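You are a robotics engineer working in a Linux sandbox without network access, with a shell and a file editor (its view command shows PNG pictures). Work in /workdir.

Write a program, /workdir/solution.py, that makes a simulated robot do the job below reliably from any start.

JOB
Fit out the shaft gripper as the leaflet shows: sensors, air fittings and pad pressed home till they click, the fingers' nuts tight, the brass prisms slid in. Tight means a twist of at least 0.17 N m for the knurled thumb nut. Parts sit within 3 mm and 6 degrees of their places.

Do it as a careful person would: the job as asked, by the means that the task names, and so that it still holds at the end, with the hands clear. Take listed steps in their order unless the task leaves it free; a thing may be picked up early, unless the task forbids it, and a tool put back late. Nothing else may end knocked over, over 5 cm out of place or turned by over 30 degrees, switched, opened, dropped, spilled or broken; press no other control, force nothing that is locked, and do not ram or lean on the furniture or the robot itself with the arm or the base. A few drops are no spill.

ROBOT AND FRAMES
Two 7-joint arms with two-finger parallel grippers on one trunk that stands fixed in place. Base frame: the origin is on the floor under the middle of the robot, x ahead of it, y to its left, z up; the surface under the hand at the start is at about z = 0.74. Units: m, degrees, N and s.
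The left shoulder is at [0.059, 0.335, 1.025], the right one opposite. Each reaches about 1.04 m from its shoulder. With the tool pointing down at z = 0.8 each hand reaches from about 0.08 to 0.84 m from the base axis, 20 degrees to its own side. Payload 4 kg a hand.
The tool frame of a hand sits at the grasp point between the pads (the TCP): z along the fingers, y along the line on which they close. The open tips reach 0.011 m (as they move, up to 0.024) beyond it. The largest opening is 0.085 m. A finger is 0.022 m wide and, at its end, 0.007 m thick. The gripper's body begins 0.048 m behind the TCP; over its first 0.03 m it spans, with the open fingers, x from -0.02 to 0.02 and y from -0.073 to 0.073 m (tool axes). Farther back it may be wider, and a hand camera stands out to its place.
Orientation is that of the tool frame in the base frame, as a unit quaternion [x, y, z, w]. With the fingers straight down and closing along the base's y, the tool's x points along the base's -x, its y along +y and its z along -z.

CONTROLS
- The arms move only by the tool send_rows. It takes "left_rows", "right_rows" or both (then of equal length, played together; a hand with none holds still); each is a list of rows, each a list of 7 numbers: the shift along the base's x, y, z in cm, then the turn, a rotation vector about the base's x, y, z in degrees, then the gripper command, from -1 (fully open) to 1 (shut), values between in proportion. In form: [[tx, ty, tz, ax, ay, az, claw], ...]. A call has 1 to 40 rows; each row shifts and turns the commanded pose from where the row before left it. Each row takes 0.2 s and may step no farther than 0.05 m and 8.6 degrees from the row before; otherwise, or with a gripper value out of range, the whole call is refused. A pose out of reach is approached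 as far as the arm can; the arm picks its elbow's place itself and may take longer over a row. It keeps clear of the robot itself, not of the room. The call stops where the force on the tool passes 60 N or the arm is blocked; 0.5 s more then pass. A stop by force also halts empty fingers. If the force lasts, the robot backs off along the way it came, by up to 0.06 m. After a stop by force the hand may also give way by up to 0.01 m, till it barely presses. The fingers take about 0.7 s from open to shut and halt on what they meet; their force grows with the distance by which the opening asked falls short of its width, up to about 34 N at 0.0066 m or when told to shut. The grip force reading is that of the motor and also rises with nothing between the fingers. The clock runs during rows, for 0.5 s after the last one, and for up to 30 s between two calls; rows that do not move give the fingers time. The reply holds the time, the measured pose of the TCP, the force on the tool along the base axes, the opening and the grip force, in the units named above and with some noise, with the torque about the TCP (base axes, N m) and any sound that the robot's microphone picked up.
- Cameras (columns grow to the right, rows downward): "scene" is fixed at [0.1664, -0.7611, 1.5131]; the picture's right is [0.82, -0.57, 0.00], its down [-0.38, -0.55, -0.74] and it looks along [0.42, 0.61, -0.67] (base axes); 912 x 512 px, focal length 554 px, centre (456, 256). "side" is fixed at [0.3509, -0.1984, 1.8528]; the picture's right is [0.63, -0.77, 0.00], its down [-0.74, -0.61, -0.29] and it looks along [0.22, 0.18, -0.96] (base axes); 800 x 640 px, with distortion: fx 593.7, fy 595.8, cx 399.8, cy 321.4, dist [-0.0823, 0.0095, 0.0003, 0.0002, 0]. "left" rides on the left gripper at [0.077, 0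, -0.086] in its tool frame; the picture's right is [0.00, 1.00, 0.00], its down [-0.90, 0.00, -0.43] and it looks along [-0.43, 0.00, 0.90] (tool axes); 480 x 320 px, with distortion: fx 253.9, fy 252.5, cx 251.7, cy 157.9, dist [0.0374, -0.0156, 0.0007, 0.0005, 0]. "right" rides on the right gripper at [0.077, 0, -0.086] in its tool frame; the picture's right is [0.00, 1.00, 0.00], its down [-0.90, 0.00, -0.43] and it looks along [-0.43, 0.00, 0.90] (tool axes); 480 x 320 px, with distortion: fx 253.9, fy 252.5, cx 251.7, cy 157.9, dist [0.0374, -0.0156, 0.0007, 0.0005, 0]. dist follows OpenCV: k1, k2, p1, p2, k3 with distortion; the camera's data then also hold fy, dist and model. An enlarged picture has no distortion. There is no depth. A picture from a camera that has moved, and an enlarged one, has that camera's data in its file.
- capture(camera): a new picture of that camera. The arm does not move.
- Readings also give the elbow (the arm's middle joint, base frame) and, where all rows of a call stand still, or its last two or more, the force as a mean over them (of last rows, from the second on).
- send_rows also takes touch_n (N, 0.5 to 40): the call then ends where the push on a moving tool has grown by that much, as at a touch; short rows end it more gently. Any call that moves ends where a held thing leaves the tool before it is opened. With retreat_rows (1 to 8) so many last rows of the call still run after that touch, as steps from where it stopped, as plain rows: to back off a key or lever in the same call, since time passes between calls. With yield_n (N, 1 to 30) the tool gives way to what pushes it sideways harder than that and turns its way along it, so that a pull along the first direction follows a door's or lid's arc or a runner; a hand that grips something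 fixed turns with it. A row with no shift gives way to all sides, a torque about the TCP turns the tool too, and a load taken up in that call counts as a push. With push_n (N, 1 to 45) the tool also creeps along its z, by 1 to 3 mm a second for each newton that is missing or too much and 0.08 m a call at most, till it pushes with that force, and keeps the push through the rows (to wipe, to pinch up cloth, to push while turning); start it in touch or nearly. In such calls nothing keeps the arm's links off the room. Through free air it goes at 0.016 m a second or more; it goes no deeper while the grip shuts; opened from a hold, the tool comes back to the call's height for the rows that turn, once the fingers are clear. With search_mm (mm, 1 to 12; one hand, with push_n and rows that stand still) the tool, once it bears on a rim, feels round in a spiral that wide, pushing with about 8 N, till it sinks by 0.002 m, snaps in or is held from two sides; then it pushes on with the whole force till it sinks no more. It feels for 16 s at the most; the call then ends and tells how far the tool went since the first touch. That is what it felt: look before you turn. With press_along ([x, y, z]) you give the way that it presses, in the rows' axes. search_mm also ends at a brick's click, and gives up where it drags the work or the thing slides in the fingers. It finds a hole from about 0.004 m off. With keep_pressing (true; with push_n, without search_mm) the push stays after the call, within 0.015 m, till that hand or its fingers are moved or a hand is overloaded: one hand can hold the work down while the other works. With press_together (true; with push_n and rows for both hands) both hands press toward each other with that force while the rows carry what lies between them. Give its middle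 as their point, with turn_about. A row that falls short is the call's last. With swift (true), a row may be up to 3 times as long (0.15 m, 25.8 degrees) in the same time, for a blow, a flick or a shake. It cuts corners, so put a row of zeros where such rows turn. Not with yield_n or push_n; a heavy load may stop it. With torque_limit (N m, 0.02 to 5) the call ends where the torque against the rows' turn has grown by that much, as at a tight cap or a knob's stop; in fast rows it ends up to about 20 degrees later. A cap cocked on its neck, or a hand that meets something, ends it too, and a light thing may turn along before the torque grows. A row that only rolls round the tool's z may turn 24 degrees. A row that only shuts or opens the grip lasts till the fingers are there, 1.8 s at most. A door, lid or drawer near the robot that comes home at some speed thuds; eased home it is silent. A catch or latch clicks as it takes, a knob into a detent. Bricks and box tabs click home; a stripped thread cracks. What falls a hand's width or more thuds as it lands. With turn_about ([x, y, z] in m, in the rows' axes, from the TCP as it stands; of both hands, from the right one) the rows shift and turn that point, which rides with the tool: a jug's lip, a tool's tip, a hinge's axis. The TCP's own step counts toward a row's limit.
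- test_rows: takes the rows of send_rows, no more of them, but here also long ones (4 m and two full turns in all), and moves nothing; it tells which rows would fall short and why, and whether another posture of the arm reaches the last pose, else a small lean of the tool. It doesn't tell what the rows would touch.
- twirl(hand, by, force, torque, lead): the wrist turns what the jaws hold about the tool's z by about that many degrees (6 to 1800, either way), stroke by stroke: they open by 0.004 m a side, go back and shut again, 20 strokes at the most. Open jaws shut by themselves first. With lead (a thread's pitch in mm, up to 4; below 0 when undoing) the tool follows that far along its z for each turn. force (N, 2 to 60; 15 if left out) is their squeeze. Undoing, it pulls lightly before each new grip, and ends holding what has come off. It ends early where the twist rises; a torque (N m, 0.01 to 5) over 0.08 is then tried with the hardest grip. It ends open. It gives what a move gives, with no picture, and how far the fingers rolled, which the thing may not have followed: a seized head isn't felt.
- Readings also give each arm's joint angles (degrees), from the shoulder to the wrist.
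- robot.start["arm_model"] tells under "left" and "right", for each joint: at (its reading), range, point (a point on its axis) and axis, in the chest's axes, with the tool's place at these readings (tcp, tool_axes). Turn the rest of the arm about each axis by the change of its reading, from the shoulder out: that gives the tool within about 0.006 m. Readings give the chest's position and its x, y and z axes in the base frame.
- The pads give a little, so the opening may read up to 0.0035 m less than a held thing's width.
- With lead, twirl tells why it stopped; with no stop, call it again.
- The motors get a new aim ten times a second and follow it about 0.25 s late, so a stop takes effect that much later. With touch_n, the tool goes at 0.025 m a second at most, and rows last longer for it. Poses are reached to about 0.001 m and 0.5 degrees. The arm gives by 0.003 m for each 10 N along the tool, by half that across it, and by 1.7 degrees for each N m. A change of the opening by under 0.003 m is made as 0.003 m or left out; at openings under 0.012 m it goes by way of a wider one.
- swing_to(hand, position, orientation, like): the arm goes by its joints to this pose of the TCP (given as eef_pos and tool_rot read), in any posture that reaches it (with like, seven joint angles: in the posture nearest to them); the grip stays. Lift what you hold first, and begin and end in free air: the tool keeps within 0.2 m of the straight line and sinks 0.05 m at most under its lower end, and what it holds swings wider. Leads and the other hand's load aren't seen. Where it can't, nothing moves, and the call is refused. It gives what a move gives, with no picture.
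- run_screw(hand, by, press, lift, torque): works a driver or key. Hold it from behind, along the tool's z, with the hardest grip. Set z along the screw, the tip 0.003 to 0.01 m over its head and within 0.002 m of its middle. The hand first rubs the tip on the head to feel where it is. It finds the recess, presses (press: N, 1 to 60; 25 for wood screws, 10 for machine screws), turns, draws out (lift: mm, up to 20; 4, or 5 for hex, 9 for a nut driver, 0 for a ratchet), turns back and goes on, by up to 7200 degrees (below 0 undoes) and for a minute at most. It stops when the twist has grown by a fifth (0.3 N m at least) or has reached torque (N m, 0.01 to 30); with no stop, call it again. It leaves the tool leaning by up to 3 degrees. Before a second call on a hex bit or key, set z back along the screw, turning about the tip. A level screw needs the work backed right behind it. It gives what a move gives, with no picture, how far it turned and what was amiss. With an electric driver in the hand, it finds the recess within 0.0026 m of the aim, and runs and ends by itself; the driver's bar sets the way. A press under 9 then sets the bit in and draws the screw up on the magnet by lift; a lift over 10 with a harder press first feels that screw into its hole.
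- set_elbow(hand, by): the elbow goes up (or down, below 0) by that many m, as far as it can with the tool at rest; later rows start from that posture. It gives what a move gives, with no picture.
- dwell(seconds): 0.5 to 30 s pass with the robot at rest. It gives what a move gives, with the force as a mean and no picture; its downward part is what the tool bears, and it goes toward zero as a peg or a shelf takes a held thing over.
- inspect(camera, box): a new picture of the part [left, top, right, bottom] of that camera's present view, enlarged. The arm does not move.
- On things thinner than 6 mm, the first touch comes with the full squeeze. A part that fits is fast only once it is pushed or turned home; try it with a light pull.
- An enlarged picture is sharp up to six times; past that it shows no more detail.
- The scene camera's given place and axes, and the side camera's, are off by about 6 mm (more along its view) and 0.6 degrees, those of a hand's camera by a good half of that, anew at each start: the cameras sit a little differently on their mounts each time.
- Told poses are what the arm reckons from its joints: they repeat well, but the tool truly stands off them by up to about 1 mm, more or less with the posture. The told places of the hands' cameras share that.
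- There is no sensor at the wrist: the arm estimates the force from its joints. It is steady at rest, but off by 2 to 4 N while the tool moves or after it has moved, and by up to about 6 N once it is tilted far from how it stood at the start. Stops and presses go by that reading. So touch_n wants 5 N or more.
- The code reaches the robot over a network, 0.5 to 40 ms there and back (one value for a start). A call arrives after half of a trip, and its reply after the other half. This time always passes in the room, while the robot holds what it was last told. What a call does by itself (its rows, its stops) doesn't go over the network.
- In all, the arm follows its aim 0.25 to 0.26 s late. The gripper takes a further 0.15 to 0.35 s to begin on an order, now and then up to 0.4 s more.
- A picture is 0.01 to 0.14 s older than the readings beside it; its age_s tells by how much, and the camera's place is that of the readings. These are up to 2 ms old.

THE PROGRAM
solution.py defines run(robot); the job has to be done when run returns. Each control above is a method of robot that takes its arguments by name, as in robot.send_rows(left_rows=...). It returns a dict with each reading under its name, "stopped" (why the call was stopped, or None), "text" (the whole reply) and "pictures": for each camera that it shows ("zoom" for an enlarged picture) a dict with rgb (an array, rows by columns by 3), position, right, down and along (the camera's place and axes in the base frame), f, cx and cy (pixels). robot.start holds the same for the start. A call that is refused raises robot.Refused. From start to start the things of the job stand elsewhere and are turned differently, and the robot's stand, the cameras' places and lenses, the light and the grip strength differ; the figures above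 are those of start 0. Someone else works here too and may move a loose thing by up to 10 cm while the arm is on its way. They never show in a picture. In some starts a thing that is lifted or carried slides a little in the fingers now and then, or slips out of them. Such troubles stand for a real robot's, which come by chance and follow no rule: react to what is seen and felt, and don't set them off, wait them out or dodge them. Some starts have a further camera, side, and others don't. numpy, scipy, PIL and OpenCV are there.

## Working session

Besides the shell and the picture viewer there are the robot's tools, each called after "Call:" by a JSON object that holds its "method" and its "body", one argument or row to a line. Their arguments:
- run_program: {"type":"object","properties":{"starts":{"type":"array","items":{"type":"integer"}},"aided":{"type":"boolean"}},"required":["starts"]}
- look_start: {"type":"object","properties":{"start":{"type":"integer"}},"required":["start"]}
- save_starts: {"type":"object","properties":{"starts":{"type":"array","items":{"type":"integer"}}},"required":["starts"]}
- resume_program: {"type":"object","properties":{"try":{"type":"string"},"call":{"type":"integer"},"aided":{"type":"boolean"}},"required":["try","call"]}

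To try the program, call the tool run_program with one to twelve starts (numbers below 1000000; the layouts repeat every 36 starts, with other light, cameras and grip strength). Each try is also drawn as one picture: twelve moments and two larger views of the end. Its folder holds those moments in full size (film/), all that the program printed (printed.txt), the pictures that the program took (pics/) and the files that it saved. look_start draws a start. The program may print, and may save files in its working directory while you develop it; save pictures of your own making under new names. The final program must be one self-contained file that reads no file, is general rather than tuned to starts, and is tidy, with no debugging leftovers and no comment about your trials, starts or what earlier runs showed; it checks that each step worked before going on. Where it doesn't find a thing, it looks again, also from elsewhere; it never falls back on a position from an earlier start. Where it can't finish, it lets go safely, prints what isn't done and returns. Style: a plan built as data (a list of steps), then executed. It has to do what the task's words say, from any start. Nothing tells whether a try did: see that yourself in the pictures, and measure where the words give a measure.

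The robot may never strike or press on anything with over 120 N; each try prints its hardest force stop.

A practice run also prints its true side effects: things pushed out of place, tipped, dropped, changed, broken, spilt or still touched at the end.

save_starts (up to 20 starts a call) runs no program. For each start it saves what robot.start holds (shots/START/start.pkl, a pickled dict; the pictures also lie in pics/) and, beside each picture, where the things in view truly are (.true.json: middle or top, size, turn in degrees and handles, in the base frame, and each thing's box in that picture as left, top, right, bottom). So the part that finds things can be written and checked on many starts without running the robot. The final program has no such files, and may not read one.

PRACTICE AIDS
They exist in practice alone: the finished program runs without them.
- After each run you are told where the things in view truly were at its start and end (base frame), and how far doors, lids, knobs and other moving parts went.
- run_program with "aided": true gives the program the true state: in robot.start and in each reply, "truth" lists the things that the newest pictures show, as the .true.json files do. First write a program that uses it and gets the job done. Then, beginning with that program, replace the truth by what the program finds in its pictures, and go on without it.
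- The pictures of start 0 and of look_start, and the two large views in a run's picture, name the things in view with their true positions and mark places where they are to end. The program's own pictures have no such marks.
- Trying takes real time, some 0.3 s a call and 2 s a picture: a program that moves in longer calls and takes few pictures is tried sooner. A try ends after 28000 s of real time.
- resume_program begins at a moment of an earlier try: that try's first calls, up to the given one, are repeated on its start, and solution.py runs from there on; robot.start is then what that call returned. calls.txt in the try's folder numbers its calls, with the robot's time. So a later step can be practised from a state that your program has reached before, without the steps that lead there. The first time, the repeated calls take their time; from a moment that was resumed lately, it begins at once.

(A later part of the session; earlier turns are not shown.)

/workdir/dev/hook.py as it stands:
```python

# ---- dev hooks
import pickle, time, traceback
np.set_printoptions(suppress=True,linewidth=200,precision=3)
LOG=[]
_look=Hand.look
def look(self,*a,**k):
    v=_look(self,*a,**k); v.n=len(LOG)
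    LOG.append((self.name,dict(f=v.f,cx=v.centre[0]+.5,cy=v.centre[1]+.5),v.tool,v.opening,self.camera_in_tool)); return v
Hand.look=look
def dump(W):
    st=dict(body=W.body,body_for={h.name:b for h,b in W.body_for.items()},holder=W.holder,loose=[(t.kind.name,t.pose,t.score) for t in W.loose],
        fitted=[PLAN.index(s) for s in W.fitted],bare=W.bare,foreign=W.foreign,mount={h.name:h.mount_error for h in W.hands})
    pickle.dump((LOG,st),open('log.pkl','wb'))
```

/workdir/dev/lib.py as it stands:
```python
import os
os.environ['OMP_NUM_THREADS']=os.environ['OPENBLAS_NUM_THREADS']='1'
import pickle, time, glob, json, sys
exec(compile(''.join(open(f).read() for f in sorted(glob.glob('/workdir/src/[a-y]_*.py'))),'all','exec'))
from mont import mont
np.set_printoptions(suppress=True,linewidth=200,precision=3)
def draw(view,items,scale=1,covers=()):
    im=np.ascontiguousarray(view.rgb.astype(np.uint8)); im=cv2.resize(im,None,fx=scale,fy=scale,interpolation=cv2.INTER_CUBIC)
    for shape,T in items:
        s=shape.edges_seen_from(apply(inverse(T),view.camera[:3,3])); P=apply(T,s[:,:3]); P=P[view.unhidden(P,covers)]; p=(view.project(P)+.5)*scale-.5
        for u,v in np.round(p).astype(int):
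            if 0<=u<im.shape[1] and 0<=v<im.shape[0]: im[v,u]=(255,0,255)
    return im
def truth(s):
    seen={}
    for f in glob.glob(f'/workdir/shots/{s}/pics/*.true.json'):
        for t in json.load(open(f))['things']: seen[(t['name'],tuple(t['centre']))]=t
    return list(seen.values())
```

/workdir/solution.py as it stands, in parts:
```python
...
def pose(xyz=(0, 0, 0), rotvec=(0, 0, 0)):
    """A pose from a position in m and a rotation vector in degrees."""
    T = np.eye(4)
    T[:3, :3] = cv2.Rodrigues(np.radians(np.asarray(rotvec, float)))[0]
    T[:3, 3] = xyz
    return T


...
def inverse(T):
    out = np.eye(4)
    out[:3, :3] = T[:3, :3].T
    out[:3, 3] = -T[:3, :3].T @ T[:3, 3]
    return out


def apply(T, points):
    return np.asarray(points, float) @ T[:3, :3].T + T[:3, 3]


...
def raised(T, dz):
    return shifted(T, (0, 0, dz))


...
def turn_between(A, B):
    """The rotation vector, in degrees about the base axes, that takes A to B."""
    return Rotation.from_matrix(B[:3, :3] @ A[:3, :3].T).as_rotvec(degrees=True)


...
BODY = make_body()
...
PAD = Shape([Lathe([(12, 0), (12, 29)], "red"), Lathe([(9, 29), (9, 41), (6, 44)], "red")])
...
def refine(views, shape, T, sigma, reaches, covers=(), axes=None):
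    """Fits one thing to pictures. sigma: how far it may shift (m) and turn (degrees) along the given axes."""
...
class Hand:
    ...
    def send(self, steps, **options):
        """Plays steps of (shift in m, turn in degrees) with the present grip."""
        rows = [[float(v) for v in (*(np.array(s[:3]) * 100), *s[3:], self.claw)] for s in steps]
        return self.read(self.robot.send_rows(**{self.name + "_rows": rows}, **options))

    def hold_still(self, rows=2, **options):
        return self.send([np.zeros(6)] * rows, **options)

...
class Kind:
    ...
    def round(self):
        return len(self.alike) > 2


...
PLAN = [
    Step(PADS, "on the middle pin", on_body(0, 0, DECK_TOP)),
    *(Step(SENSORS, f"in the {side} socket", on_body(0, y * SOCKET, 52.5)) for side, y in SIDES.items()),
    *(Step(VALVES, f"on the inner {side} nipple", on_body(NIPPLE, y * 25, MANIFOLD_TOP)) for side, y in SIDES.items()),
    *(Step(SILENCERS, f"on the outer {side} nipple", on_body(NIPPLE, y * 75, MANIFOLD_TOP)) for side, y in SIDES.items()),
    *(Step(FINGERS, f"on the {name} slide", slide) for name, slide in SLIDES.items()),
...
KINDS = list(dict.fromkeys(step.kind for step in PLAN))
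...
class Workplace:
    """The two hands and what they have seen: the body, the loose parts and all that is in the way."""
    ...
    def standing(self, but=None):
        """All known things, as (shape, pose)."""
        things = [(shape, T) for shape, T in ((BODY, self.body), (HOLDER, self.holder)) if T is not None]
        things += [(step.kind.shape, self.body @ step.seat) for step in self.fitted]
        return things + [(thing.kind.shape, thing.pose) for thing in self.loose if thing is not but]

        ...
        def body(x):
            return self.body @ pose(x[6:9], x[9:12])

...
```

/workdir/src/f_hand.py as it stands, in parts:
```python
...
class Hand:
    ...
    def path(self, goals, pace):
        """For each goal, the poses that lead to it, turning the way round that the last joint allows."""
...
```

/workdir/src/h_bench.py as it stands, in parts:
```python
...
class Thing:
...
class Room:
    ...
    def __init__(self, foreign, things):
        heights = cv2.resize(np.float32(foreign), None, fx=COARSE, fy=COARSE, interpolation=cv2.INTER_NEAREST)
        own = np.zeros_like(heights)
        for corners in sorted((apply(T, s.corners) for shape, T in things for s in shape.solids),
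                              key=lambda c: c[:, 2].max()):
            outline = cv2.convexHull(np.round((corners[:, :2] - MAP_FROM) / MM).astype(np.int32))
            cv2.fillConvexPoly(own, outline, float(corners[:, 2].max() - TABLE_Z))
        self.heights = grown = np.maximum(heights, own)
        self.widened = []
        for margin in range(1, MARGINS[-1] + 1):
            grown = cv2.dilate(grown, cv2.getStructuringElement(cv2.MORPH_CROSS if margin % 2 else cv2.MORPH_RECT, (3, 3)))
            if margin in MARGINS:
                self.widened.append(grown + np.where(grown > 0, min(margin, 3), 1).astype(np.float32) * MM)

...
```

```bash
cd /workdir/runs; sed -n '/FOUND prism/,$p' 010_start1/printed.txt | grep -v '^ *$' | tr -s ' ' | sed -e 's/| \[.stopped.*//' -e "s/\['left_mean.*//" -e 's/the force on the tool changed.*/TOUCH/' | grep -v -e shut2 -e ' after' -e ' miss \[.*seat' | cut -c1-330 | sed -n '52,150p'
```

```text
 in 203.4 z 72.5 F [-0.8 -0.4 -0.7] T [-0.01, -0.06, -0.15] w 0.0189 g 33.2 stop: stopped in row 5 (left hand): TOUCH
 at [ 0.31 0.16 8.71 0.21 -0.1 0.01]
 push 205.5 z 59.9 F [-8.3 2.1 23.5] T [-0.1, -0.04, 0.05] w 0.0189 g 32.9 stop: None | [] 
 seated 139 0.26 [ 2.24 -0.23 1.84 -0.1 -6.32 0. ]
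 open 208.1 z 58.8 F [-1.5 0.6 0.1] T [-0.18, -0.28, 0.08] w 0.025 g 0.1 stop: None | [] 
 check 140 0.79 [ 0.52 0.19 -0.45 -0.14 0.06 -0. ]
throttle valve on the inner right nipple 0.12554438741708174
 right lean 0 w 0.019
 pre 141 0.84 [-2.02 2.17 -0.04 0. 0. 0. ]
 down 142 0.8 [-0.47 -0.32 -0. -0. 0. -0. ] miss [-0.62 0.83 -0.57 -0.34 -0.05 0.08]
 shut 226.5 z 34.2 F [1. 0.8 1.3] T [-0.14, 0.09, -0.12] w 0.0189 g 32.5 stop: None | [] 
 shut 143 0.79 [-0.07 -0.54 -0.19 -0.04 0.06 -0. ]
 hover 144 0.81 [-1.88 -0.77 0.1 -0.93 6.2 0.01]
 body 145 0.05 [ 0.26 -0.26 0. 0. 0. -0.02]
 in 233.5 z 79.6 F [ 0.4 -2.1 0.9] T [0.24, 0.21, -0.05] w 0.0189 g 32.5 stop: stopped in row 3 (right hand): TOUCH
 at [-0.16 0.09 15.46 -0.02 -0.09 0.02]
 push 235.6 z 74.8 F [ -8.3 -11.1 27.9] T [0.1, 0.43, -0.01] w 0.0189 g 32.8 stop: None | [] 
 seated 146 0.23 [-1.03 -0.64 0.9 -1.22 3.43 0.06]
 open 238.9 z 75.3 F [ 0.6 -1.9 0.2] T [0.11, 0.13, -0.12] w 0.025 g 0.0 stop: None | [] 
 check 147 0.13 [-0.78 -0.22 -2.12 -1.57 1.25 0. ]
silencer on the outer left nipple 0.13329604871339476
 left lean 0 w 0.017
 pre 148 0.86 [ 0.88 -0.31 -0.14 -0. -0. -0.03]
 down 149 0.9 [ 0.06 0.1 0.05 -0. -0. -0. ] miss [ 0.07 -0.12 -0.34 0.06 0.1 -0.11]
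 shut 255.6 z 44.8 F [ 0.2 -0.1 -0.4] T [-0.11, 0.08, 0.11] w 0.0166 g 32.8 stop: None | [] 
 shut 150 0.88 [-0.01 -0.33 0.43 -0.16 -0.32 -0. ]
 hover 151 0.84 [ 1.2 -0.17 0.42 0.21 -2.68 0.01]
 body 152 0.04 [ 0.53 0.23 -0.11 0. 0.02 0.18]
 in 262.1 z 89.5 F [-0.9 -0.5 -0.6] T [-0.16, -0.36, -0.13] w 0.0166 g 32.2 stop: stopped in row 3 (left hand): TOUCH
 at [ 0.34 -0.34 14.71 0.03 -0.09 0.07]
 push 264.2 z 75.8 F [-9.3 4.3 28. ] T [-0.26, -0.07, 0.11] w 0.0166 g 33.0 stop: None | [] 
 seated 153 0.62 [ 3.69 -0.39 1.28 -0.52 -8.28 0.02]
 open 266.9 z 75.7 F [-0.7 0.9 1.4] T [-0.33, -0.17, 0.03] w 0.0224 g 0.1 stop: None | [] 
 check 154 0.6 [ 1.7 -0.46 1.61 1.55 -4.6 -0. ]
silencer on the outer right nipple inf
finger on the back left slide 0.46787701754089517
 left lean 0 w 0.02
 pre 155 0.76 [-0.53 0.19 0.31 -0. 0. -0.04]
 down 156 0.69 [-0.06 -0.39 -0.06 -0. -0. 0.09] miss [ 0. 0.03 -0.16 -0.05 -0.22 -0.43]
 shut 275.0 z 69.4 F [-0.9 -0.1 2.1] T [-0.17, -0.14, 0.06] w 0.0198 g 32.8 stop: None | [] 
 shut 157 0.71 [-0.19 -0.06 0.18 -0.12 0.01 0.34]
 hover 158 0.09 [ 0.58 0.56 -2.53 1.76 -0.65 -0.26]
 body 159 0.08 [ 0.46 -0.19 0.1 0.01 0.01 -0.08]
 in 281.9 z 153.1 F [-2. 0.6 -1.9] T [-0.22, -0.35, 0.09] w 0.0198 g 32.6 stop: stopped in row 5 (left hand): TOUCH
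 at [ 0.36 0.74 22.07 -0.09 0.42 -0.16]
 seated 160 0.07 [ 0.04 0.82 1.83 -1.09 -0.25 -0.45]
 open 283.2 z 153.6 F [-1. 0.1 -0.9] T [-0.16, -0.26, 0.04] w 0.0259 g 1.1 stop: None | [] 
 check 161 0.04 [ 0.83 0.46 -0.12 0.06 -0.41 -1.38]
finger on the back right slide 0.5278428067066311
 left lean 0 w 0.02
 pre 162 0.81 [ 0.87 -0.63 -0.1 0. 0. -0.17]
 down 163 0.82 [ 0.09 -0.04 0.19 -0. 0.01 0.12] miss [ 0.51 0.23 -0.51 0.24 -0.09 -0.18]
 shut 292.5 z 69.1 F [-1.5 -0.6 -0.2] T [-0.03, -0.28, 0.12] w 0.0198 g 33.1 stop: None | [] 
 shut 164 0.79 [-0.37 -0.05 -0.15 -0.1 0.01 0.01]
 hover 165 0.78 [-0.27 -0.15 0.13 0.08 -0.04 0.01]
 body 166 0.01 [ 0.38 0.26 -0. 0. -0. 0.04]
 in 301.7 z 124.5 F [-1.6 -0.2 -1. ] T [-0.15, -0.24, 0.15] w 0.0198 g 32.9 stop: None | [] ["left joints allow a turn about the tool's z of"]
 at [ 0.91 0.54 -3.93 0.31 -0.27 -0.1 ]
 seated 167 0.76 [-0.02 -0.26 0.06 -0.16 -0.05 -0.13]
 open 303.4 z 124.8 F [-1.2 0.4 0. ] T [-0.23, -0.18, 0.06] w 0.0256 g 0.1 stop: None | [] 
 check 168 0.02 [-0.78 0.14 1.1 0.1 0.56 0.86]
finger on the front left slide 0.6748771039129434
 left lean 0 w 0.02
 pre 169 0.74 [-0.69 0.61 0.39 -0. 0. -0.04]
 down 170 0.73 [-0.07 0.07 -0.06 -0. 0. -0.18] miss [-0.11 0.18 -0.08 -0.09 -0.24 -0.13]
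 shut 311.9 z 69.2 F [ 0.1 -0.2 0.4] T [-0.14, -0.13, 0.0] w 0.0198 g 32.8 stop: None | [] 
 shut 171 0.74 [-0.19 -0.2 -0.18 -0.12 0.12 -0.15]
 hover 172 0.79 [-0.36 -0.22 -0.01 -0.2 0.3 -0.01]
 body 173 0.09 [-0.74 -0.63 0.09 -0.01 0. 0.08]
 in 318.9 z 143.4 F [-0.7 3.2 0.8] T [-0.35, -0.05, 0.02] w 0.0198 g 32.8 stop: stopped in row 7 (left hand): TOUCH
 at [-2.51 2.38 14.9 0.39 0.27 0.22]
 seated 174 0.74 [-0.38 -0.14 -0.07 -0.13 0.16 -0.15]
 open 320.3 z 143.4 F [-0.1 1.5 0.5] T [-0.4, -0.09, -0.03] w 0.0256 g 1.2 stop: None | [] 
 check 175 0.05 [-0.86 -0.35 -1.23 -0.33 -0.48 0.08]
finger on the front right slide 1.2974976085390413
 left lean 0 w 0.0296
 pre 176 0.08 [-0.92 -0.15 0.09 0. 0. 1.37]
thumb nut on the back left stud 0.07686752084056205
 left lean 0 w 0.0246
 pre 177 0.7 [ 0.39 1.03 -0.1 -0. -0. 0. ]
 down 178 0.73 [-0.01 -0.11 -0.04 0. 0. -0. ] miss [ 0.28 -0.42 0.43 0.11 -0.12 0.23]
 shut 332.0 z 40.2 F [-0.7 0.1 0.5] T [-0.36, -0.21, 0.15] w 0.025 g 32.9 stop: None | [] 
 shut 179 0.74 [-0.58 0.67 -1.2 0.09 -1.95 -0. ]
 hover 180 0.7 [-0.51 0.62 -1.08 0.12 -1.79 -0. ]
 body 181 0.13 [-0.15 -0.07 -0.02 -0. 0. -0.03]
 in 339.0 z 108.4 F [-0.4 -1.4 -1.7] T [0.03, -0.11, 0.12] w 0.025 g 33.2 stop: None | [] ["left joints allow a turn about the tool's z of"]
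 at [-0.42 -0.51 -3.74 -0.29 -0.1 0.09]
 twirl 360.9 z 105.0 F [-1.1 -0.1 0.7] T [-0.23, -0.2, -0.04] w 0.0 g 27.0 stop: the grip shut on nothing | ['fingers rolled: 170.0', 'strokes: 2', 'stopped: the grip shut on nothing'] 
 twirl 362.9 z 105.0 F [-1.1 -0.2 0.9] T [-0.22, -0.21, -0.04] w 0.0 g 26.3 stop: the jaws are shut, and hold nothing | ['fingers rolled: 0.0', 'strokes: 0', 'stopped: the jaws are shut, and hold nothing'] 
 twirl 365.0 z 105.0 F [-1. -0.3 0.9] T [-0.2, -0.19, -0.04] w 0.0 g 26.7 stop: the jaws are shut, and hold nothing | ['fingers rolled: 0.0', 'strokes: 0', 'stopped: the jaws are shut, and hold nothing'] 
 open 366.3 z 105.0 F [-1.1 -0.2 0.9] T [-0.21, -0.21, -0.04] w 0.0307 g 0.1 stop: None | [] 
 check 182 0.08 [ 0.13 0.22 -2.18 0.24 0.3 -0. ]
thumb nut on the back right stud 0.08715158267955045
 left lean 0 w 0.0246
 pre 183 0.67 [ 0.19 0.94 0.01 -0. -0. -0. ]
 down 184 0.69 [ 0.12 0.25 -0.02 0. -0. 0. ] miss [ 1.91 -1.46 -15.28 -1.26 1.26 0.35]
 shut 374.9 z 50.4 F [-3.6 0.7 17.7] T [-0.62, -0.56, 0.07] w 0.0 g 26.6 stop: None | [] 
 shut 185 0.76 [ 1. -0.07 2.02 0.26 0.11 -0. ]
 hover 186 0.0 [ 0. -0. 0. 0. 0. -0.]
```

View /workdir/runs/010_start1/film.png

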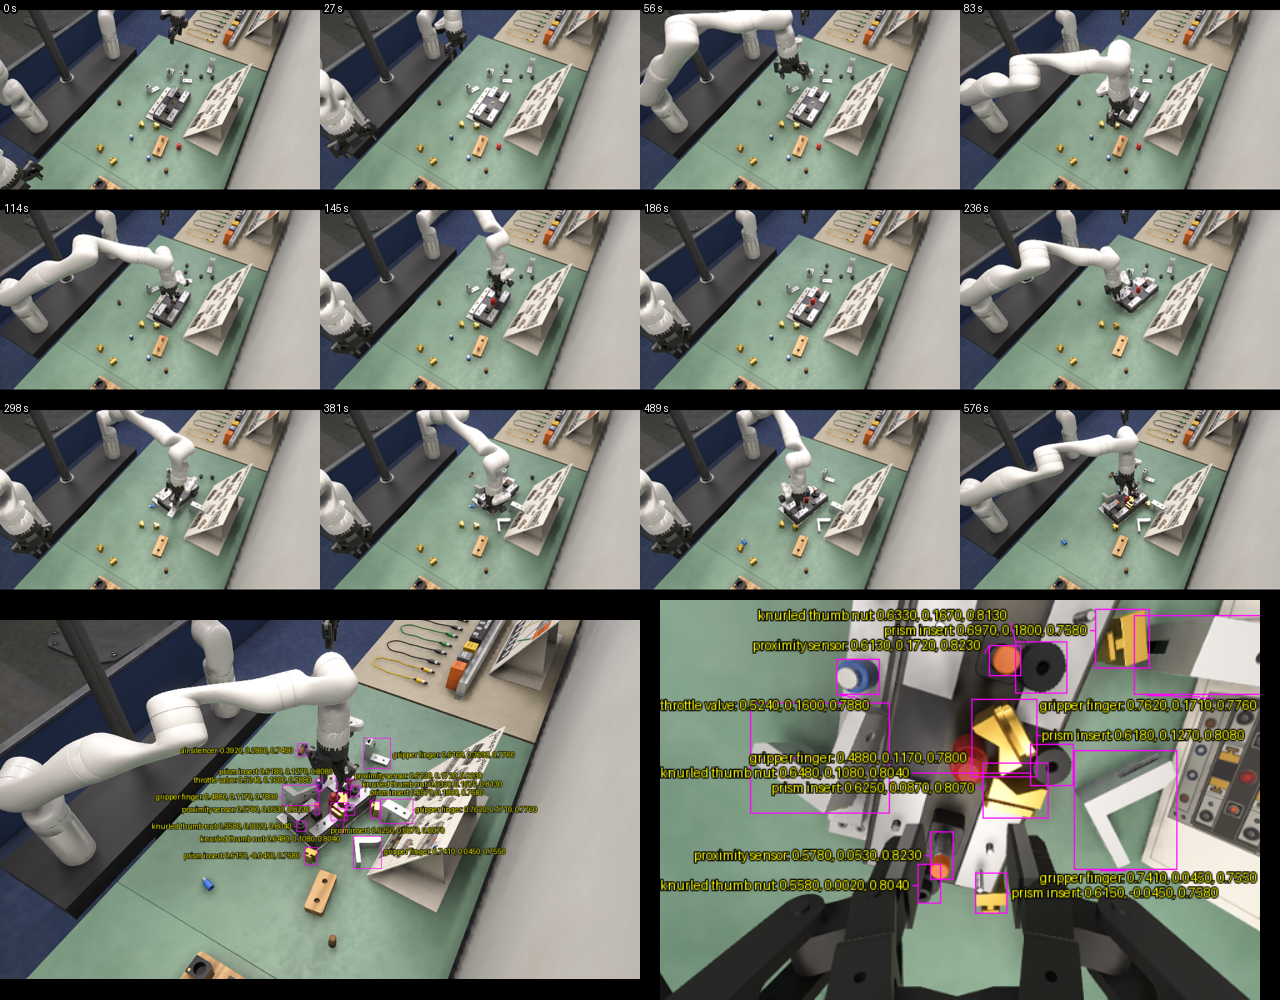

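```bash
cd /workdir/dev && cat mont.py && cat > sh.py <<'E'
import sys,glob,cv2,numpy as np,os
# sh.py run n n n ... : montage of the program's n-th pictures
run=glob.glob(f'/workdir/runs/{sys.argv[1]}')[0]
fs=sorted(glob.glob(run+'/pics/*_zoom.png'),key=lambda f:int(os.path.basename(f).split('_')[0]))
ns=list(map(int,sys.argv[2:])); cols=3 if len(ns)!=4 and len(ns)>2 else min(2,len(ns)); cols=4 if len(ns)>9 else cols; w=1200//cols if cols>1 else 800; h=w*2//3
ims=[]
for n in ns:
    im=cv2.resize(cv2.imread(fs[n]),(w,h),interpolation=cv2.INTER_AREA); cv2.putText(im,str(n),(4,18),0,.6,(255,0,255),2); ims.append(im)
while len(ims)%cols: ims.append(ims[0]*0)
cv2.imwrite('/workdir/v/a.png',np.vstack([np.hstack(ims[i:i+cols]) for i in range(0,len(ims),cols)]))
E
rm -f ../v/a.png; python sh.py 010_start1 118 123 125 139 140 144 145 158 179; grep -n '' ../runs/010_start1/calls.txt | sed -n '205,228p' | cut -c1-200
```

```text
import cv2, numpy as np
def mont(ims, cols, path, scale=1.0, labels=None, rgb=True):
    out=[]
    H,W=ims[0].shape[:2]; W=int(W*scale); H=int(H*scale)
    for i,im in enumerate(ims):
        if im.ndim==2: im=np.dstack([im]*3)
        im=cv2.resize(np.ascontiguousarray(im[...,::-1] if rgb else im),(W,H),interpolation=cv2.INTER_AREA if W<im.shape[1] else cv2.INTER_CUBIC)
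        cv2.putText(im,str(labels[i] if labels is not None else i),(4,16),0,0.5,(0,255,255),1,cv2.LINE_AA); out.append(im)
    while len(out)%cols: out.append(np.zeros_like(out[0]))
    cv2.imwrite(path,np.vstack([np.hstack(out[i:i+cols]) for i in range(0,len(out),cols)]))
205:205 200.6 s inspect
206:206 201.9 s send_rows
207:207 203.4 s send_rows
208:208 205.5 s send_rows
209:209 206.4 s send_rows
210:210 206.5 s inspect
211:211 208.1 s send_rows
212:212 209.3 s send_rows
213:213 209.3 s inspect
214:214 216.0 s send_rows
215:215 217.2 s send_rows
216:216 223.4 s send_rows
217:217 223.4 s inspect
218:218 225.2 s send_rows
219:219 225.3 s inspect
220:220 226.5 s send_rows
221:221 227.4 s send_rows
222:222 227.4 s inspect
223:223 230.8 s send_rows
224:224 230.8 s inspect
225:225 230.9 s inspect
226:226 232.2 s send_rows
227:227 233.5 s send_rows
228:228 235.6 s send_rows
```

View /workdir/v/a.png

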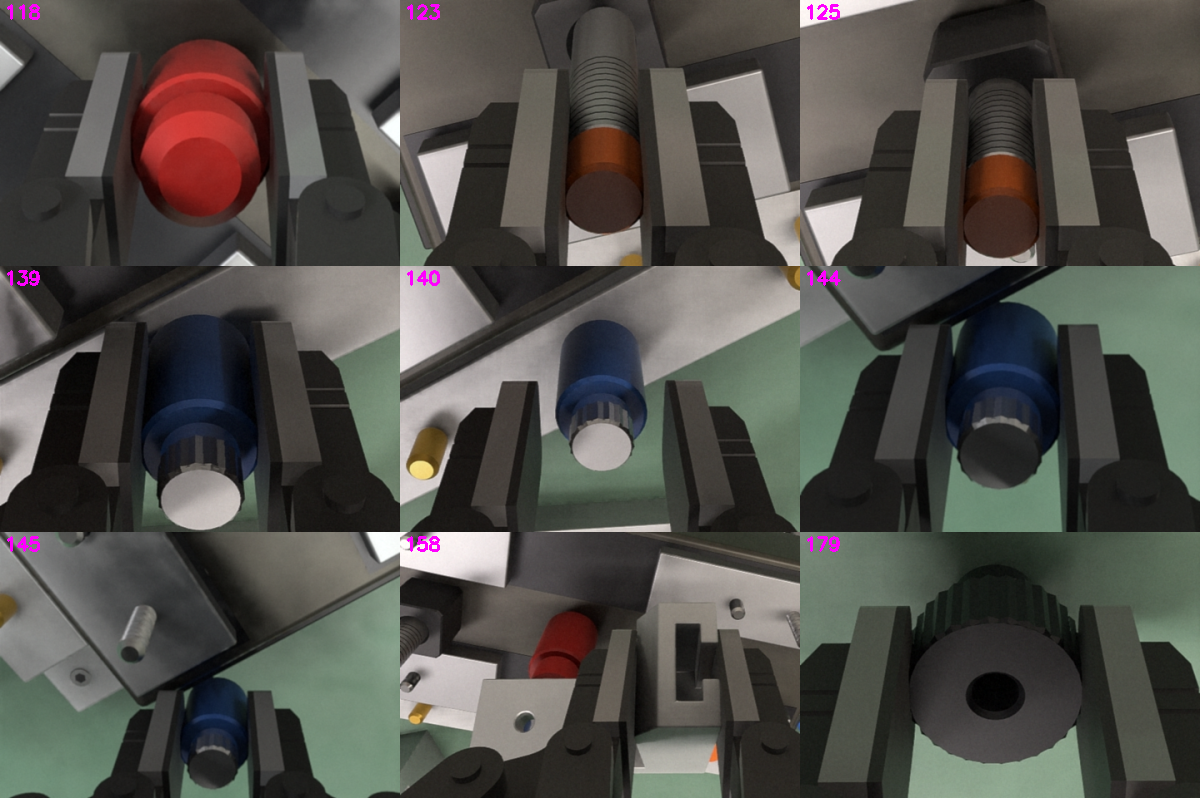

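```bash
cd /workdir && sed -i 's|outline = cv2.convexHull(np.round((corners\[:, :2\] - MAP_FROM) / MM).astype(np.int32))|outline = cv2.convexHull(np.round((corners[:, :2] - MAP_FROM)[:, ::-1] / MM).astype(np.int32))|' src/h_bench.py && cat >> dev/hook.py <<'E'
def restore(W,path,i=None):
    d=pickle.load(open(path,'rb')); st=d[1] if i is None else d[2][i]
    K={k.name:k for k in KINDS}
    W.body=st['body']; W.holder=st['holder']; W.bare,W.foreign=st['bare'],st['foreign']
    W.loose=[Thing(K[n],T,s) for n,T,s in st['loose']]; W.fitted=[PLAN[i] for i in st['fitted']]
    for h in W.hands: h.mount_error=st['mount'][h.name]; W.body_for[h]=st['body_for'][h.name]
def delta(A,B): 
    D=inverse(A)@B; return np.round(np.r_[D[:3,3]*1000,Rotation.from_matrix(D[:3,:3]).as_rotvec(degrees=True)],2)
def wdelta(A,B): return np.round(np.r_[(B[:3,3]-A[:3,3])*1000,turn_between(A,B)],2)
E
cat > dev/t4.py <<'E'
def run(robot):
    W=Workplace(robot); restore(W,'/workdir/runs/010_start1/log.pkl'); W.fitted=[]; W.loose=[]
    h=W.hands[1]; h.claw=1; W.body=W.body_for[h]; T0=h.pose
    held=inverse(T0)@raised(W.body@PLAN[0].seat,.0127)
    def rep(tag,r):
        nonlocal held
        v=h.look(apply(h.pose@held,PAD.corners),.005); f=refine([v],PAD,h.pose@held,(.002,.001,.002,1,3,1),(2,1,.6,.4,.3),W.standing(),h.pose); held=inverse(h.pose)@f.pose
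        v=h.look(f.pose[:3,3],.05); fb=refine([v],BODY,W.body,(.002,.002,.002,.5,.5,.5),(3,2,1.5,1,.6,.4),[(PAD,f.pose)])
        print(tag,'tool',wdelta(T0,h.pose),'F',h.force,r['right_ft_torque'],r.get('heard'),r['chest position'],'\n     pad on body',wdelta(fb.pose@PLAN[0].seat,f.pose),round(f.score,2),'body',wdelta(W.body@PLAN[0].seat,fb.pose@PLAN[0].seat),round(fb.score,2))
    rep('start',h.hold_still())
    for i in range(9):
        r=h.send([[0,0,-.001,0,0,0]]*2+[np.zeros(6)]*2); rep(f'cmd {-2*(i+1)}',r)
        if h.force[2]>33: break
    for i in range(4):
        d=h.force*[1,1,0]*.00015
        r=h.send([[*d,0,0,0]]+[np.zeros(6)]*2); rep(f'lat {d*1000}',r)
    print(' '*3000)
E
cat src/[a-y]_*.py dev/hook.py dev/t4.py > solution.py; grep ' 110.9 s' runs/010_start1/calls.txt; cd dev; python t_plan.py 1 5 0 7 3 34 32
```

```text
147 110.9 s send_rows
2437
1 3 pad:--[l2/0] sen:l6/10 sen:r0/0 val:l2/0 val:--[l2/0] sil:l0/0 sil:--[l1/0] fin:l0/0 fin:l1/0 fin:l1/0 fin:l2/0 nut:l1/0 nut:l1/0 nut:l1/0 nut:l1/0 pri:l10/0 pri:l10/0 pri:r16/10 pri:r12/5
5 4 pad:--[r2/0] sen:r6/10 sen:r0/0 val:r3/0 val:--[l2/0] sil:l1/0 sil:--[r1/0] fin:l1/0 fin:l1/0 fin:l2/0 fin:l5/5 nut:l1/0 nut:r1/0 nut:l1/0 nut:l1/0 pri:l11/0 pri:l18/10 pri:r9/0 pri:r10/0
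0 4 pad:--[r2/0] sen:r0/0 sen:r0/0 val:r2/0 val:--[r2/0] sil:r39/20[r1/0] sil:--[r0/0] fin:r1/0 fin:r7/5 fin:l1/0 fin:l9/10 nut:r3/0 nut:r11/15 nut:l1/0 nut:l14/15[r1/0] pri:r9/0 pri:r10/0 pri:r10/0 pri:r10/0
7 5 pad:--[l2/0] sen:r6/10 sen:r3/5 val:r2/0 val:--[r2/0] sil:r1/0 sil:--[r1/0] fin:l5/5 fin:r8/10 fin:l2/0 fin:--[r1/0] nut:l1/0 nut:r10/15 nut:l1/0 nut:l6/5 pri:r43/25 pri:r40/20 pri:r13/5 pri:r80/45[r9/0]
3 4 pad:--[l2/0] sen:l13/20[l0/0] sen:r10/15 val:l2/0 val:--[l2/0] sil:l8/10 sil:--[l1/0] fin:l7/10 fin:l14/10 fin:l13/20[l1/0] fin:--[l1/0] nut:l6/5 nut:l20/25 nut:l1/0 nut:l22/30[l4/5] pri:l53/35 pri:l53/40 pri:r49/35[l10/0] pri:r46/30[l9/0]
34 4 pad:--[l5/5] sen:r15/20[l2/0] sen:r6/10 val:l2/0 val:--[l2/0] sil:r9/10 sil:--[r1/0] fin:l7/10 fin:l10/15 fin:l1/0 fin:l5/5 nut:l7/5 nut:r12/15 nut:l1/0 nut:l8/10 pri:l96/30[l53/40] pri:l55/45 pri:r43/25[l9/0] pri:r39/20[l13/5]
32 4 pad:--[r2/0] sen:r0/0 sen:r0/0 val:r24/20[r2/0] val:--[r2/0] sil:r4/5 sil:--[r1/0] fin:r4/5 fin:r7/5 fin:l1/0 fin:l11/10 nut:l7/5 nut:r1/0 nut:l1/0 nut:l16/20[r1/0] pri:r17/10 pri:r12/5 pri:r10/0 pri:r9/0
```

Call:
{"method": "resume_program", "body": {
  "try": "010_start1",
  "call": 147
}}

```text
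start 1: the program crashed; ended at 111 s after 0 calls; force stops 0; side effects: pusher is still touched; picture: runs/011_start1/film.png
truly, at the start (base frame, m): gripper finger middle [0.493, 0.36, 0.776], turned -77.0 degrees; prism insert middle [0.437, -0.278, 0.758], turned 20.0 degrees; gripper finger middle [0.606, 0.349, 0.776], turned -155.0 degrees; prism insert middle [0.532, -0.3, 0.758], turned -18.0 degrees; gripper finger middle [0.469, 0.181, 0.776], turned -116.0 degrees; prism insert middle [0.541, -0.064, 0.758], turned 53.0 degrees; gripper finger middle [0.701, 0.525, 0.776], turned 102.0 degrees; prism insert middle [0.615, -0.034, 0.758], turned 90.0 degrees; knurled thumb nut middle [0.742, 0.453, 0.752], turned 162.0 degrees; knurled thumb nut middle [0.557, 0.472, 0.752], turned 29.0 degrees; knurled thumb nut middle [0.678, 0.426, 0.752], turned 40.0 degrees; knurled thumb nut middle [0.576, 0.413, 0.752], turned 125.0 degrees; proximity sensor middle [0.685, -0.091, 0.775], turned -81.0 degrees; throttle valve middle [0.537, -0.151, 0.758], turned -35.0 degrees; air silencer middle [0.35, -0.001, 0.76], turned 53.0 degrees; proximity sensor middle [0.693, -0.147, 0.775], turned -81.0 degrees
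truly, at the end (base frame, m): gripper finger middle [0.493, 0.36, 0.776], turned -77.0 degrees; prism insert middle [0.437, -0.278, 0.758], turned 20.0 degrees; gripper finger middle [0.606, 0.349, 0.776], turned -155.0 degrees; prism insert middle [0.532, -0.3, 0.758], turned -18.0 degrees; gripper finger middle [0.469, 0.181, 0.776], turned -116.0 degrees; prism insert middle [0.541, -0.064, 0.758], turned 53.0 degrees; gripper finger middle [0.701, 0.525, 0.776], turned 102.0 degrees; prism insert middle [0.615, -0.034, 0.758], turned 90.0 degrees; knurled thumb nut middle [0.742, 0.453, 0.752], turned 162.0 degrees; knurled thumb nut middle [0.557, 0.472, 0.752], turned 29.0 degrees; knurled thumb nut middle [0.678, 0.426, 0.752], turned 40.0 degrees; knurled thumb nut middle [0.576, 0.413, 0.752], turned 125.0 degrees; proximity sensor middle [0.685, -0.091, 0.775], turned -81.0 degrees; throttle valve middle [0.537, -0.151, 0.758], turned -35.0 degrees; air silencer middle [0.35, -0.001, 0.76], turned 53.0 degrees; proximity sensor middle [0.693, -0.147, 0.775], turned -81.0 degrees
Traceback (most recent call last):
  File "solution.py", line 1165, in run
    W=Workplace(robot); restore(W,'/workdir/runs/010_start1/log.pkl'); W.fitted=[]; W.loose=[]
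  File "solution.py", line 1010, in __init__
    self.hands = [Hand(robot, name) for name in SIDES]
                  ~~~~^^^^^^^^^^^^^
  File "solution.py", line 659, in __init__
    self.lens = robot.start["pictures"][name]
                ~~~~~~~~~~~~~~~~~~~~~~~^^^^^^
KeyError: 'left'
```

```bash
cd /workdir/runs; grep -v '^ *$' $(ls -d 0*|tail -1)/printed.txt | tr -s ' ' | cut -c1-250
```

```text
Traceback (most recent call last):
 File "solution.py", line 1165, in run
 W=Workplace(robot); restore(W,'/workdir/runs/010_start1/log.pkl'); W.fitted=[]; W.loose=[]
 File "solution.py", line 1010, in __init__
 self.hands = [Hand(robot, name) for name in SIDES]
 ~~~~^^^^^^^^^^^^^
 File "solution.py", line 659, in __init__
 self.lens = robot.start["pictures"][name]
 ~~~~~~~~~~~~~~~~~~~~~~~^^^^^^
KeyError: 'left'
```

```bash
cd /workdir; sed -i 's|self.lens = robot.start\["pictures"\]\[name\]|self.lens = robot.capture(camera=name)["pictures"][name]|' src/f_hand.py; sed -i "s|^class R: start=\(.*\)|class R:\n    start=\1\n    capture=lambda camera:R.start|" dev/t_plan.py; cat src/[a-y]_*.py dev/hook.py dev/t4.py > solution.py; wc -l src/*
```

```text
   78 src/a_geom.py
  150 src/b_shape.py
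   96 src/c_kit.py
  130 src/d_fit.py
  172 src/e_find.py
  155 src/f_hand.py
   68 src/g_plan.py
  148 src/h_bench.py
  143 src/i_look.py
 1140 total
```

Call:
{"method": "resume_program", "body": {
  "try": "010_start1",
  "call": 147
}}

```text
start 1: the program ran to its end; ended at 133 s after 44 calls; force stops 0; side effects: pusher is still touched; picture: runs/012_start1/film.png
truly, at the start (base frame, m): gripper finger middle [0.493, 0.36, 0.776], turned -77.0 degrees; prism insert middle [0.437, -0.278, 0.758], turned 20.0 degrees; gripper finger middle [0.606, 0.349, 0.776], turned -155.0 degrees; prism insert middle [0.532, -0.3, 0.758], turned -18.0 degrees; gripper finger middle [0.469, 0.181, 0.776], turned -116.0 degrees; prism insert middle [0.541, -0.064, 0.758], turned 53.0 degrees; gripper finger middle [0.701, 0.525, 0.776], turned 102.0 degrees; prism insert middle [0.615, -0.034, 0.758], turned 90.0 degrees; knurled thumb nut middle [0.742, 0.453, 0.752], turned 162.0 degrees; knurled thumb nut middle [0.557, 0.472, 0.752], turned 29.0 degrees; knurled thumb nut middle [0.678, 0.426, 0.752], turned 40.0 degrees; knurled thumb nut middle [0.576, 0.413, 0.752], turned 125.0 degrees; proximity sensor middle [0.685, -0.091, 0.775], turned -81.0 degrees; throttle valve middle [0.537, -0.151, 0.758], turned -35.0 degrees; air silencer middle [0.35, -0.001, 0.76], turned 53.0 degrees; proximity sensor middle [0.693, -0.147, 0.775], turned -81.0 degrees
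truly, at the end (base frame, m): gripper finger middle [0.493, 0.36, 0.776], turned -77.0 degrees; prism insert middle [0.437, -0.278, 0.758], turned 20.0 degrees; gripper finger middle [0.606, 0.349, 0.776], turned -155.0 degrees; prism insert middle [0.532, -0.3, 0.758], turned -18.0 degrees; gripper finger middle [0.469, 0.181, 0.776], turned -116.0 degrees; prism insert middle [0.541, -0.064, 0.758], turned 53.0 degrees; gripper finger middle [0.701, 0.525, 0.776], turned 102.0 degrees; prism insert middle [0.615, -0.034, 0.758], turned 90.0 degrees; knurled thumb nut middle [0.742, 0.453, 0.752], turned 162.0 degrees; knurled thumb nut middle [0.557, 0.472, 0.752], turned 29.0 degrees; knurled thumb nut middle [0.678, 0.426, 0.752], turned 40.0 degrees; knurled thumb nut middle [0.576, 0.413, 0.752], turned 125.0 degrees; proximity sensor middle [0.685, -0.091, 0.775], turned -81.0 degrees; throttle valve middle [0.537, -0.151, 0.758], turned -35.0 degrees; air silencer middle [0.35, -0.001, 0.76], turned 53.0 degrees; proximity sensor middle [0.693, -0.147, 0.775], turned -81.0 degrees
```

```bash
cd /workdir/runs; grep -v '^ *$' $(ls -d 0*|tail -1)/printed.txt | tr -s ' ' | cut -c1-250
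```

```text
start tool [0.2 0.1 0.2 0. 0. 0. ] F [-0.3 -0.2 1.2] [0.06, -0.04, -0.05] None [0.0, 0.0001, 1.025] 
 pad on body [ 0.5 -0.1 13.24 -0. -0.14 0.04] 0.9 body [ 0.03 0.18 -0. -0.18 0.54 -0.04] 0.75
cmd -2 tool [0.3 0.1 0.2 0. 0. 0. ] F [-0.8 -0.9 4.1] [0.05, 0.06, -0.04] None [-0.0001, 0.0001, 1.025] 
 pad on body [ 0.53 -0.05 13.27 0. -0.14 0.04] 0.89 body [ 0.1 0.12 -0.01 -0.19 0.56 -0.04] 0.75
cmd -4 tool [0.3 0.1 0.2 0. 0. 0. ] F [-1.9 -1.4 6.4] [0.02, 0.06, -0.05] None [-0.0001, 0.0001, 1.025] 
 pad on body [ 0.51 -0.03 13.24 0.02 -0.13 0.04] 0.89 body [ 0.11 0.1 0.02 -0.22 0.56 -0.04] 0.75
cmd -6 tool [ 0.2 0.1 0.2 0.04 -0.11 -0. ] F [-2.9 -2.3 9.1] [-0.01, 0.09, -0.06] None [-0.0002, -0.0, 1.025] 
 pad on body [ 0.44 -0.02 13.2 -0.03 -0.09 0.05] 0.89 body [ 0.13 0.12 0.08 -0.17 0.47 -0.05] 0.75
cmd -8 tool [0.3 0.2 0.1 0.11 0.04 0.01] F [-3.3 -2.8 11. ] [0.0, 0.13, -0.04] None [-0.0003, -0.0, 1.025] 
 pad on body [ 0.4 0.01 13.1 -0.42 0.43 0.05] 0.89 body [ 0.03 0.12 0.09 -0.14 0.63 -0.04] 0.75
cmd -10 tool [0.4 0.3 0. 0.11 0.04 0.01] F [-4.3 -3.6 13.5] [-0.02, 0.16, -0.04] None [-0.0003, -0.0, 1.025] 
 pad on body [ 0.37 0.06 13.04 -0.72 0.8 0.03] 0.88 body [ 0.07 0.09 0.08 -0.19 0.67 -0.02] 0.74
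cmd -12 tool [ 0.5 0.5 -0.2 0.15 -0.06 0.01] F [-4.6 -3.9 14.6] [0.0, 0.16, -0.04] None [-0.0003, -0.0, 1.025] 
 pad on body [ 0.3 0.07 12.92 -1.41 1.59 0.05] 0.89 body [ 0.08 0.12 0.04 -0.16 0.58 -0.05] 0.74
cmd -14 tool [ 0.9 1.1 -1. 0.24 -0.27 -0. ] F [-3.7 -3.5 15.7] [-0.01, 0.17, -0.02] None [-0.0004, -0.0, 1.025] 
 pad on body [-0.99 -0.81 6.27 -4.45 4.41 -0.09] 0.9 body [1.26 1.02 6.13 0.61 0.1 0.07] 0.65
cmd -16 tool [ -0.6 -0.1 -11.9 0.06 0.15 0.01] F [-2.8 -2.7 8. ] [0.02, 0.2, -0.13] snap [-0.0002, -0.0, 1.025] 
 pad on body [-2. -2.07 3.99 -7.1 7.18 0.01] 0.25 body [-0.06 -0.03 0.31 -0.51 0.46 0. ] 0.74
cmd -18 tool [ -0.6 -0.1 -11.9 -0.01 -0. 0.11] F [-4.1 -3.4 10.8] [-0.04, 0.17, -0.14] None [-0.0003, -0.0, 1.025] 
 pad on body [-1.98 -3.06 4.94 -9.03 7.79 0.09] 0.27 body [ 0.02 -0.04 0.36 -0.56 0.33 0.07] 0.75
lat [-0.615 -0.51 0. ] tool [ -0.7 -0.1 -11.9 -0.01 -0. 0.11] F [-2. -2.2 9.9] [-0.03, 0.18, -0.13] None [-0.0002, -0.0, 1.025] 
 pad on body [-1.45 -2.97 6.7 -9.28 7.94 0.09] 0.31 body [-0.09 0.02 0.08 -0.35 0.27 0.08] 0.73
lat [-0.3 -0.33 0. ] tool [ -0.7 -0.1 -11.9 0.14 -0.07 0.15] F [-2.3 -2.2 9.9] [-0.02, 0.19, -0.13] None [-0.0002, -0.0, 1.025] 
 pad on body [-0.3 -2.5 8.59 -9.25 7.43 0.17] 0.29 body [-0.04 0.06 0.1 -0.28 0.21 0.1 ] 0.74
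lat [-0.345 -0.33 0. ] tool [ -0.7 -0.2 -11.9 0.29 -0.14 0.16] F [-1.2 -0.5 9. ] [0.0, 0.17, -0.15] None [-0.0002, 0.0001, 1.025] 
 pad on body [ 0.21 -2.53 9.92 -9.52 7.4 0.22] 0.3 body [-0.01 0.09 0.04 -0.18 0.19 0.08] 0.74
lat [-0.18 -0.075 0. ] tool [ -0.7 -0.2 -11.8 0.34 -0.24 0.16] F [-1.1 -0.4 9.2] [0.02, 0.21, -0.14] None [-0.0002, 0.0001, 1.025] 
 pad on body [ 2.24 -1.63 11.62 -9.26 5.83 0.31] 0.35 body [ 0.11 0.09 0.12 -0.19 0.04 0.06] 0.74
```

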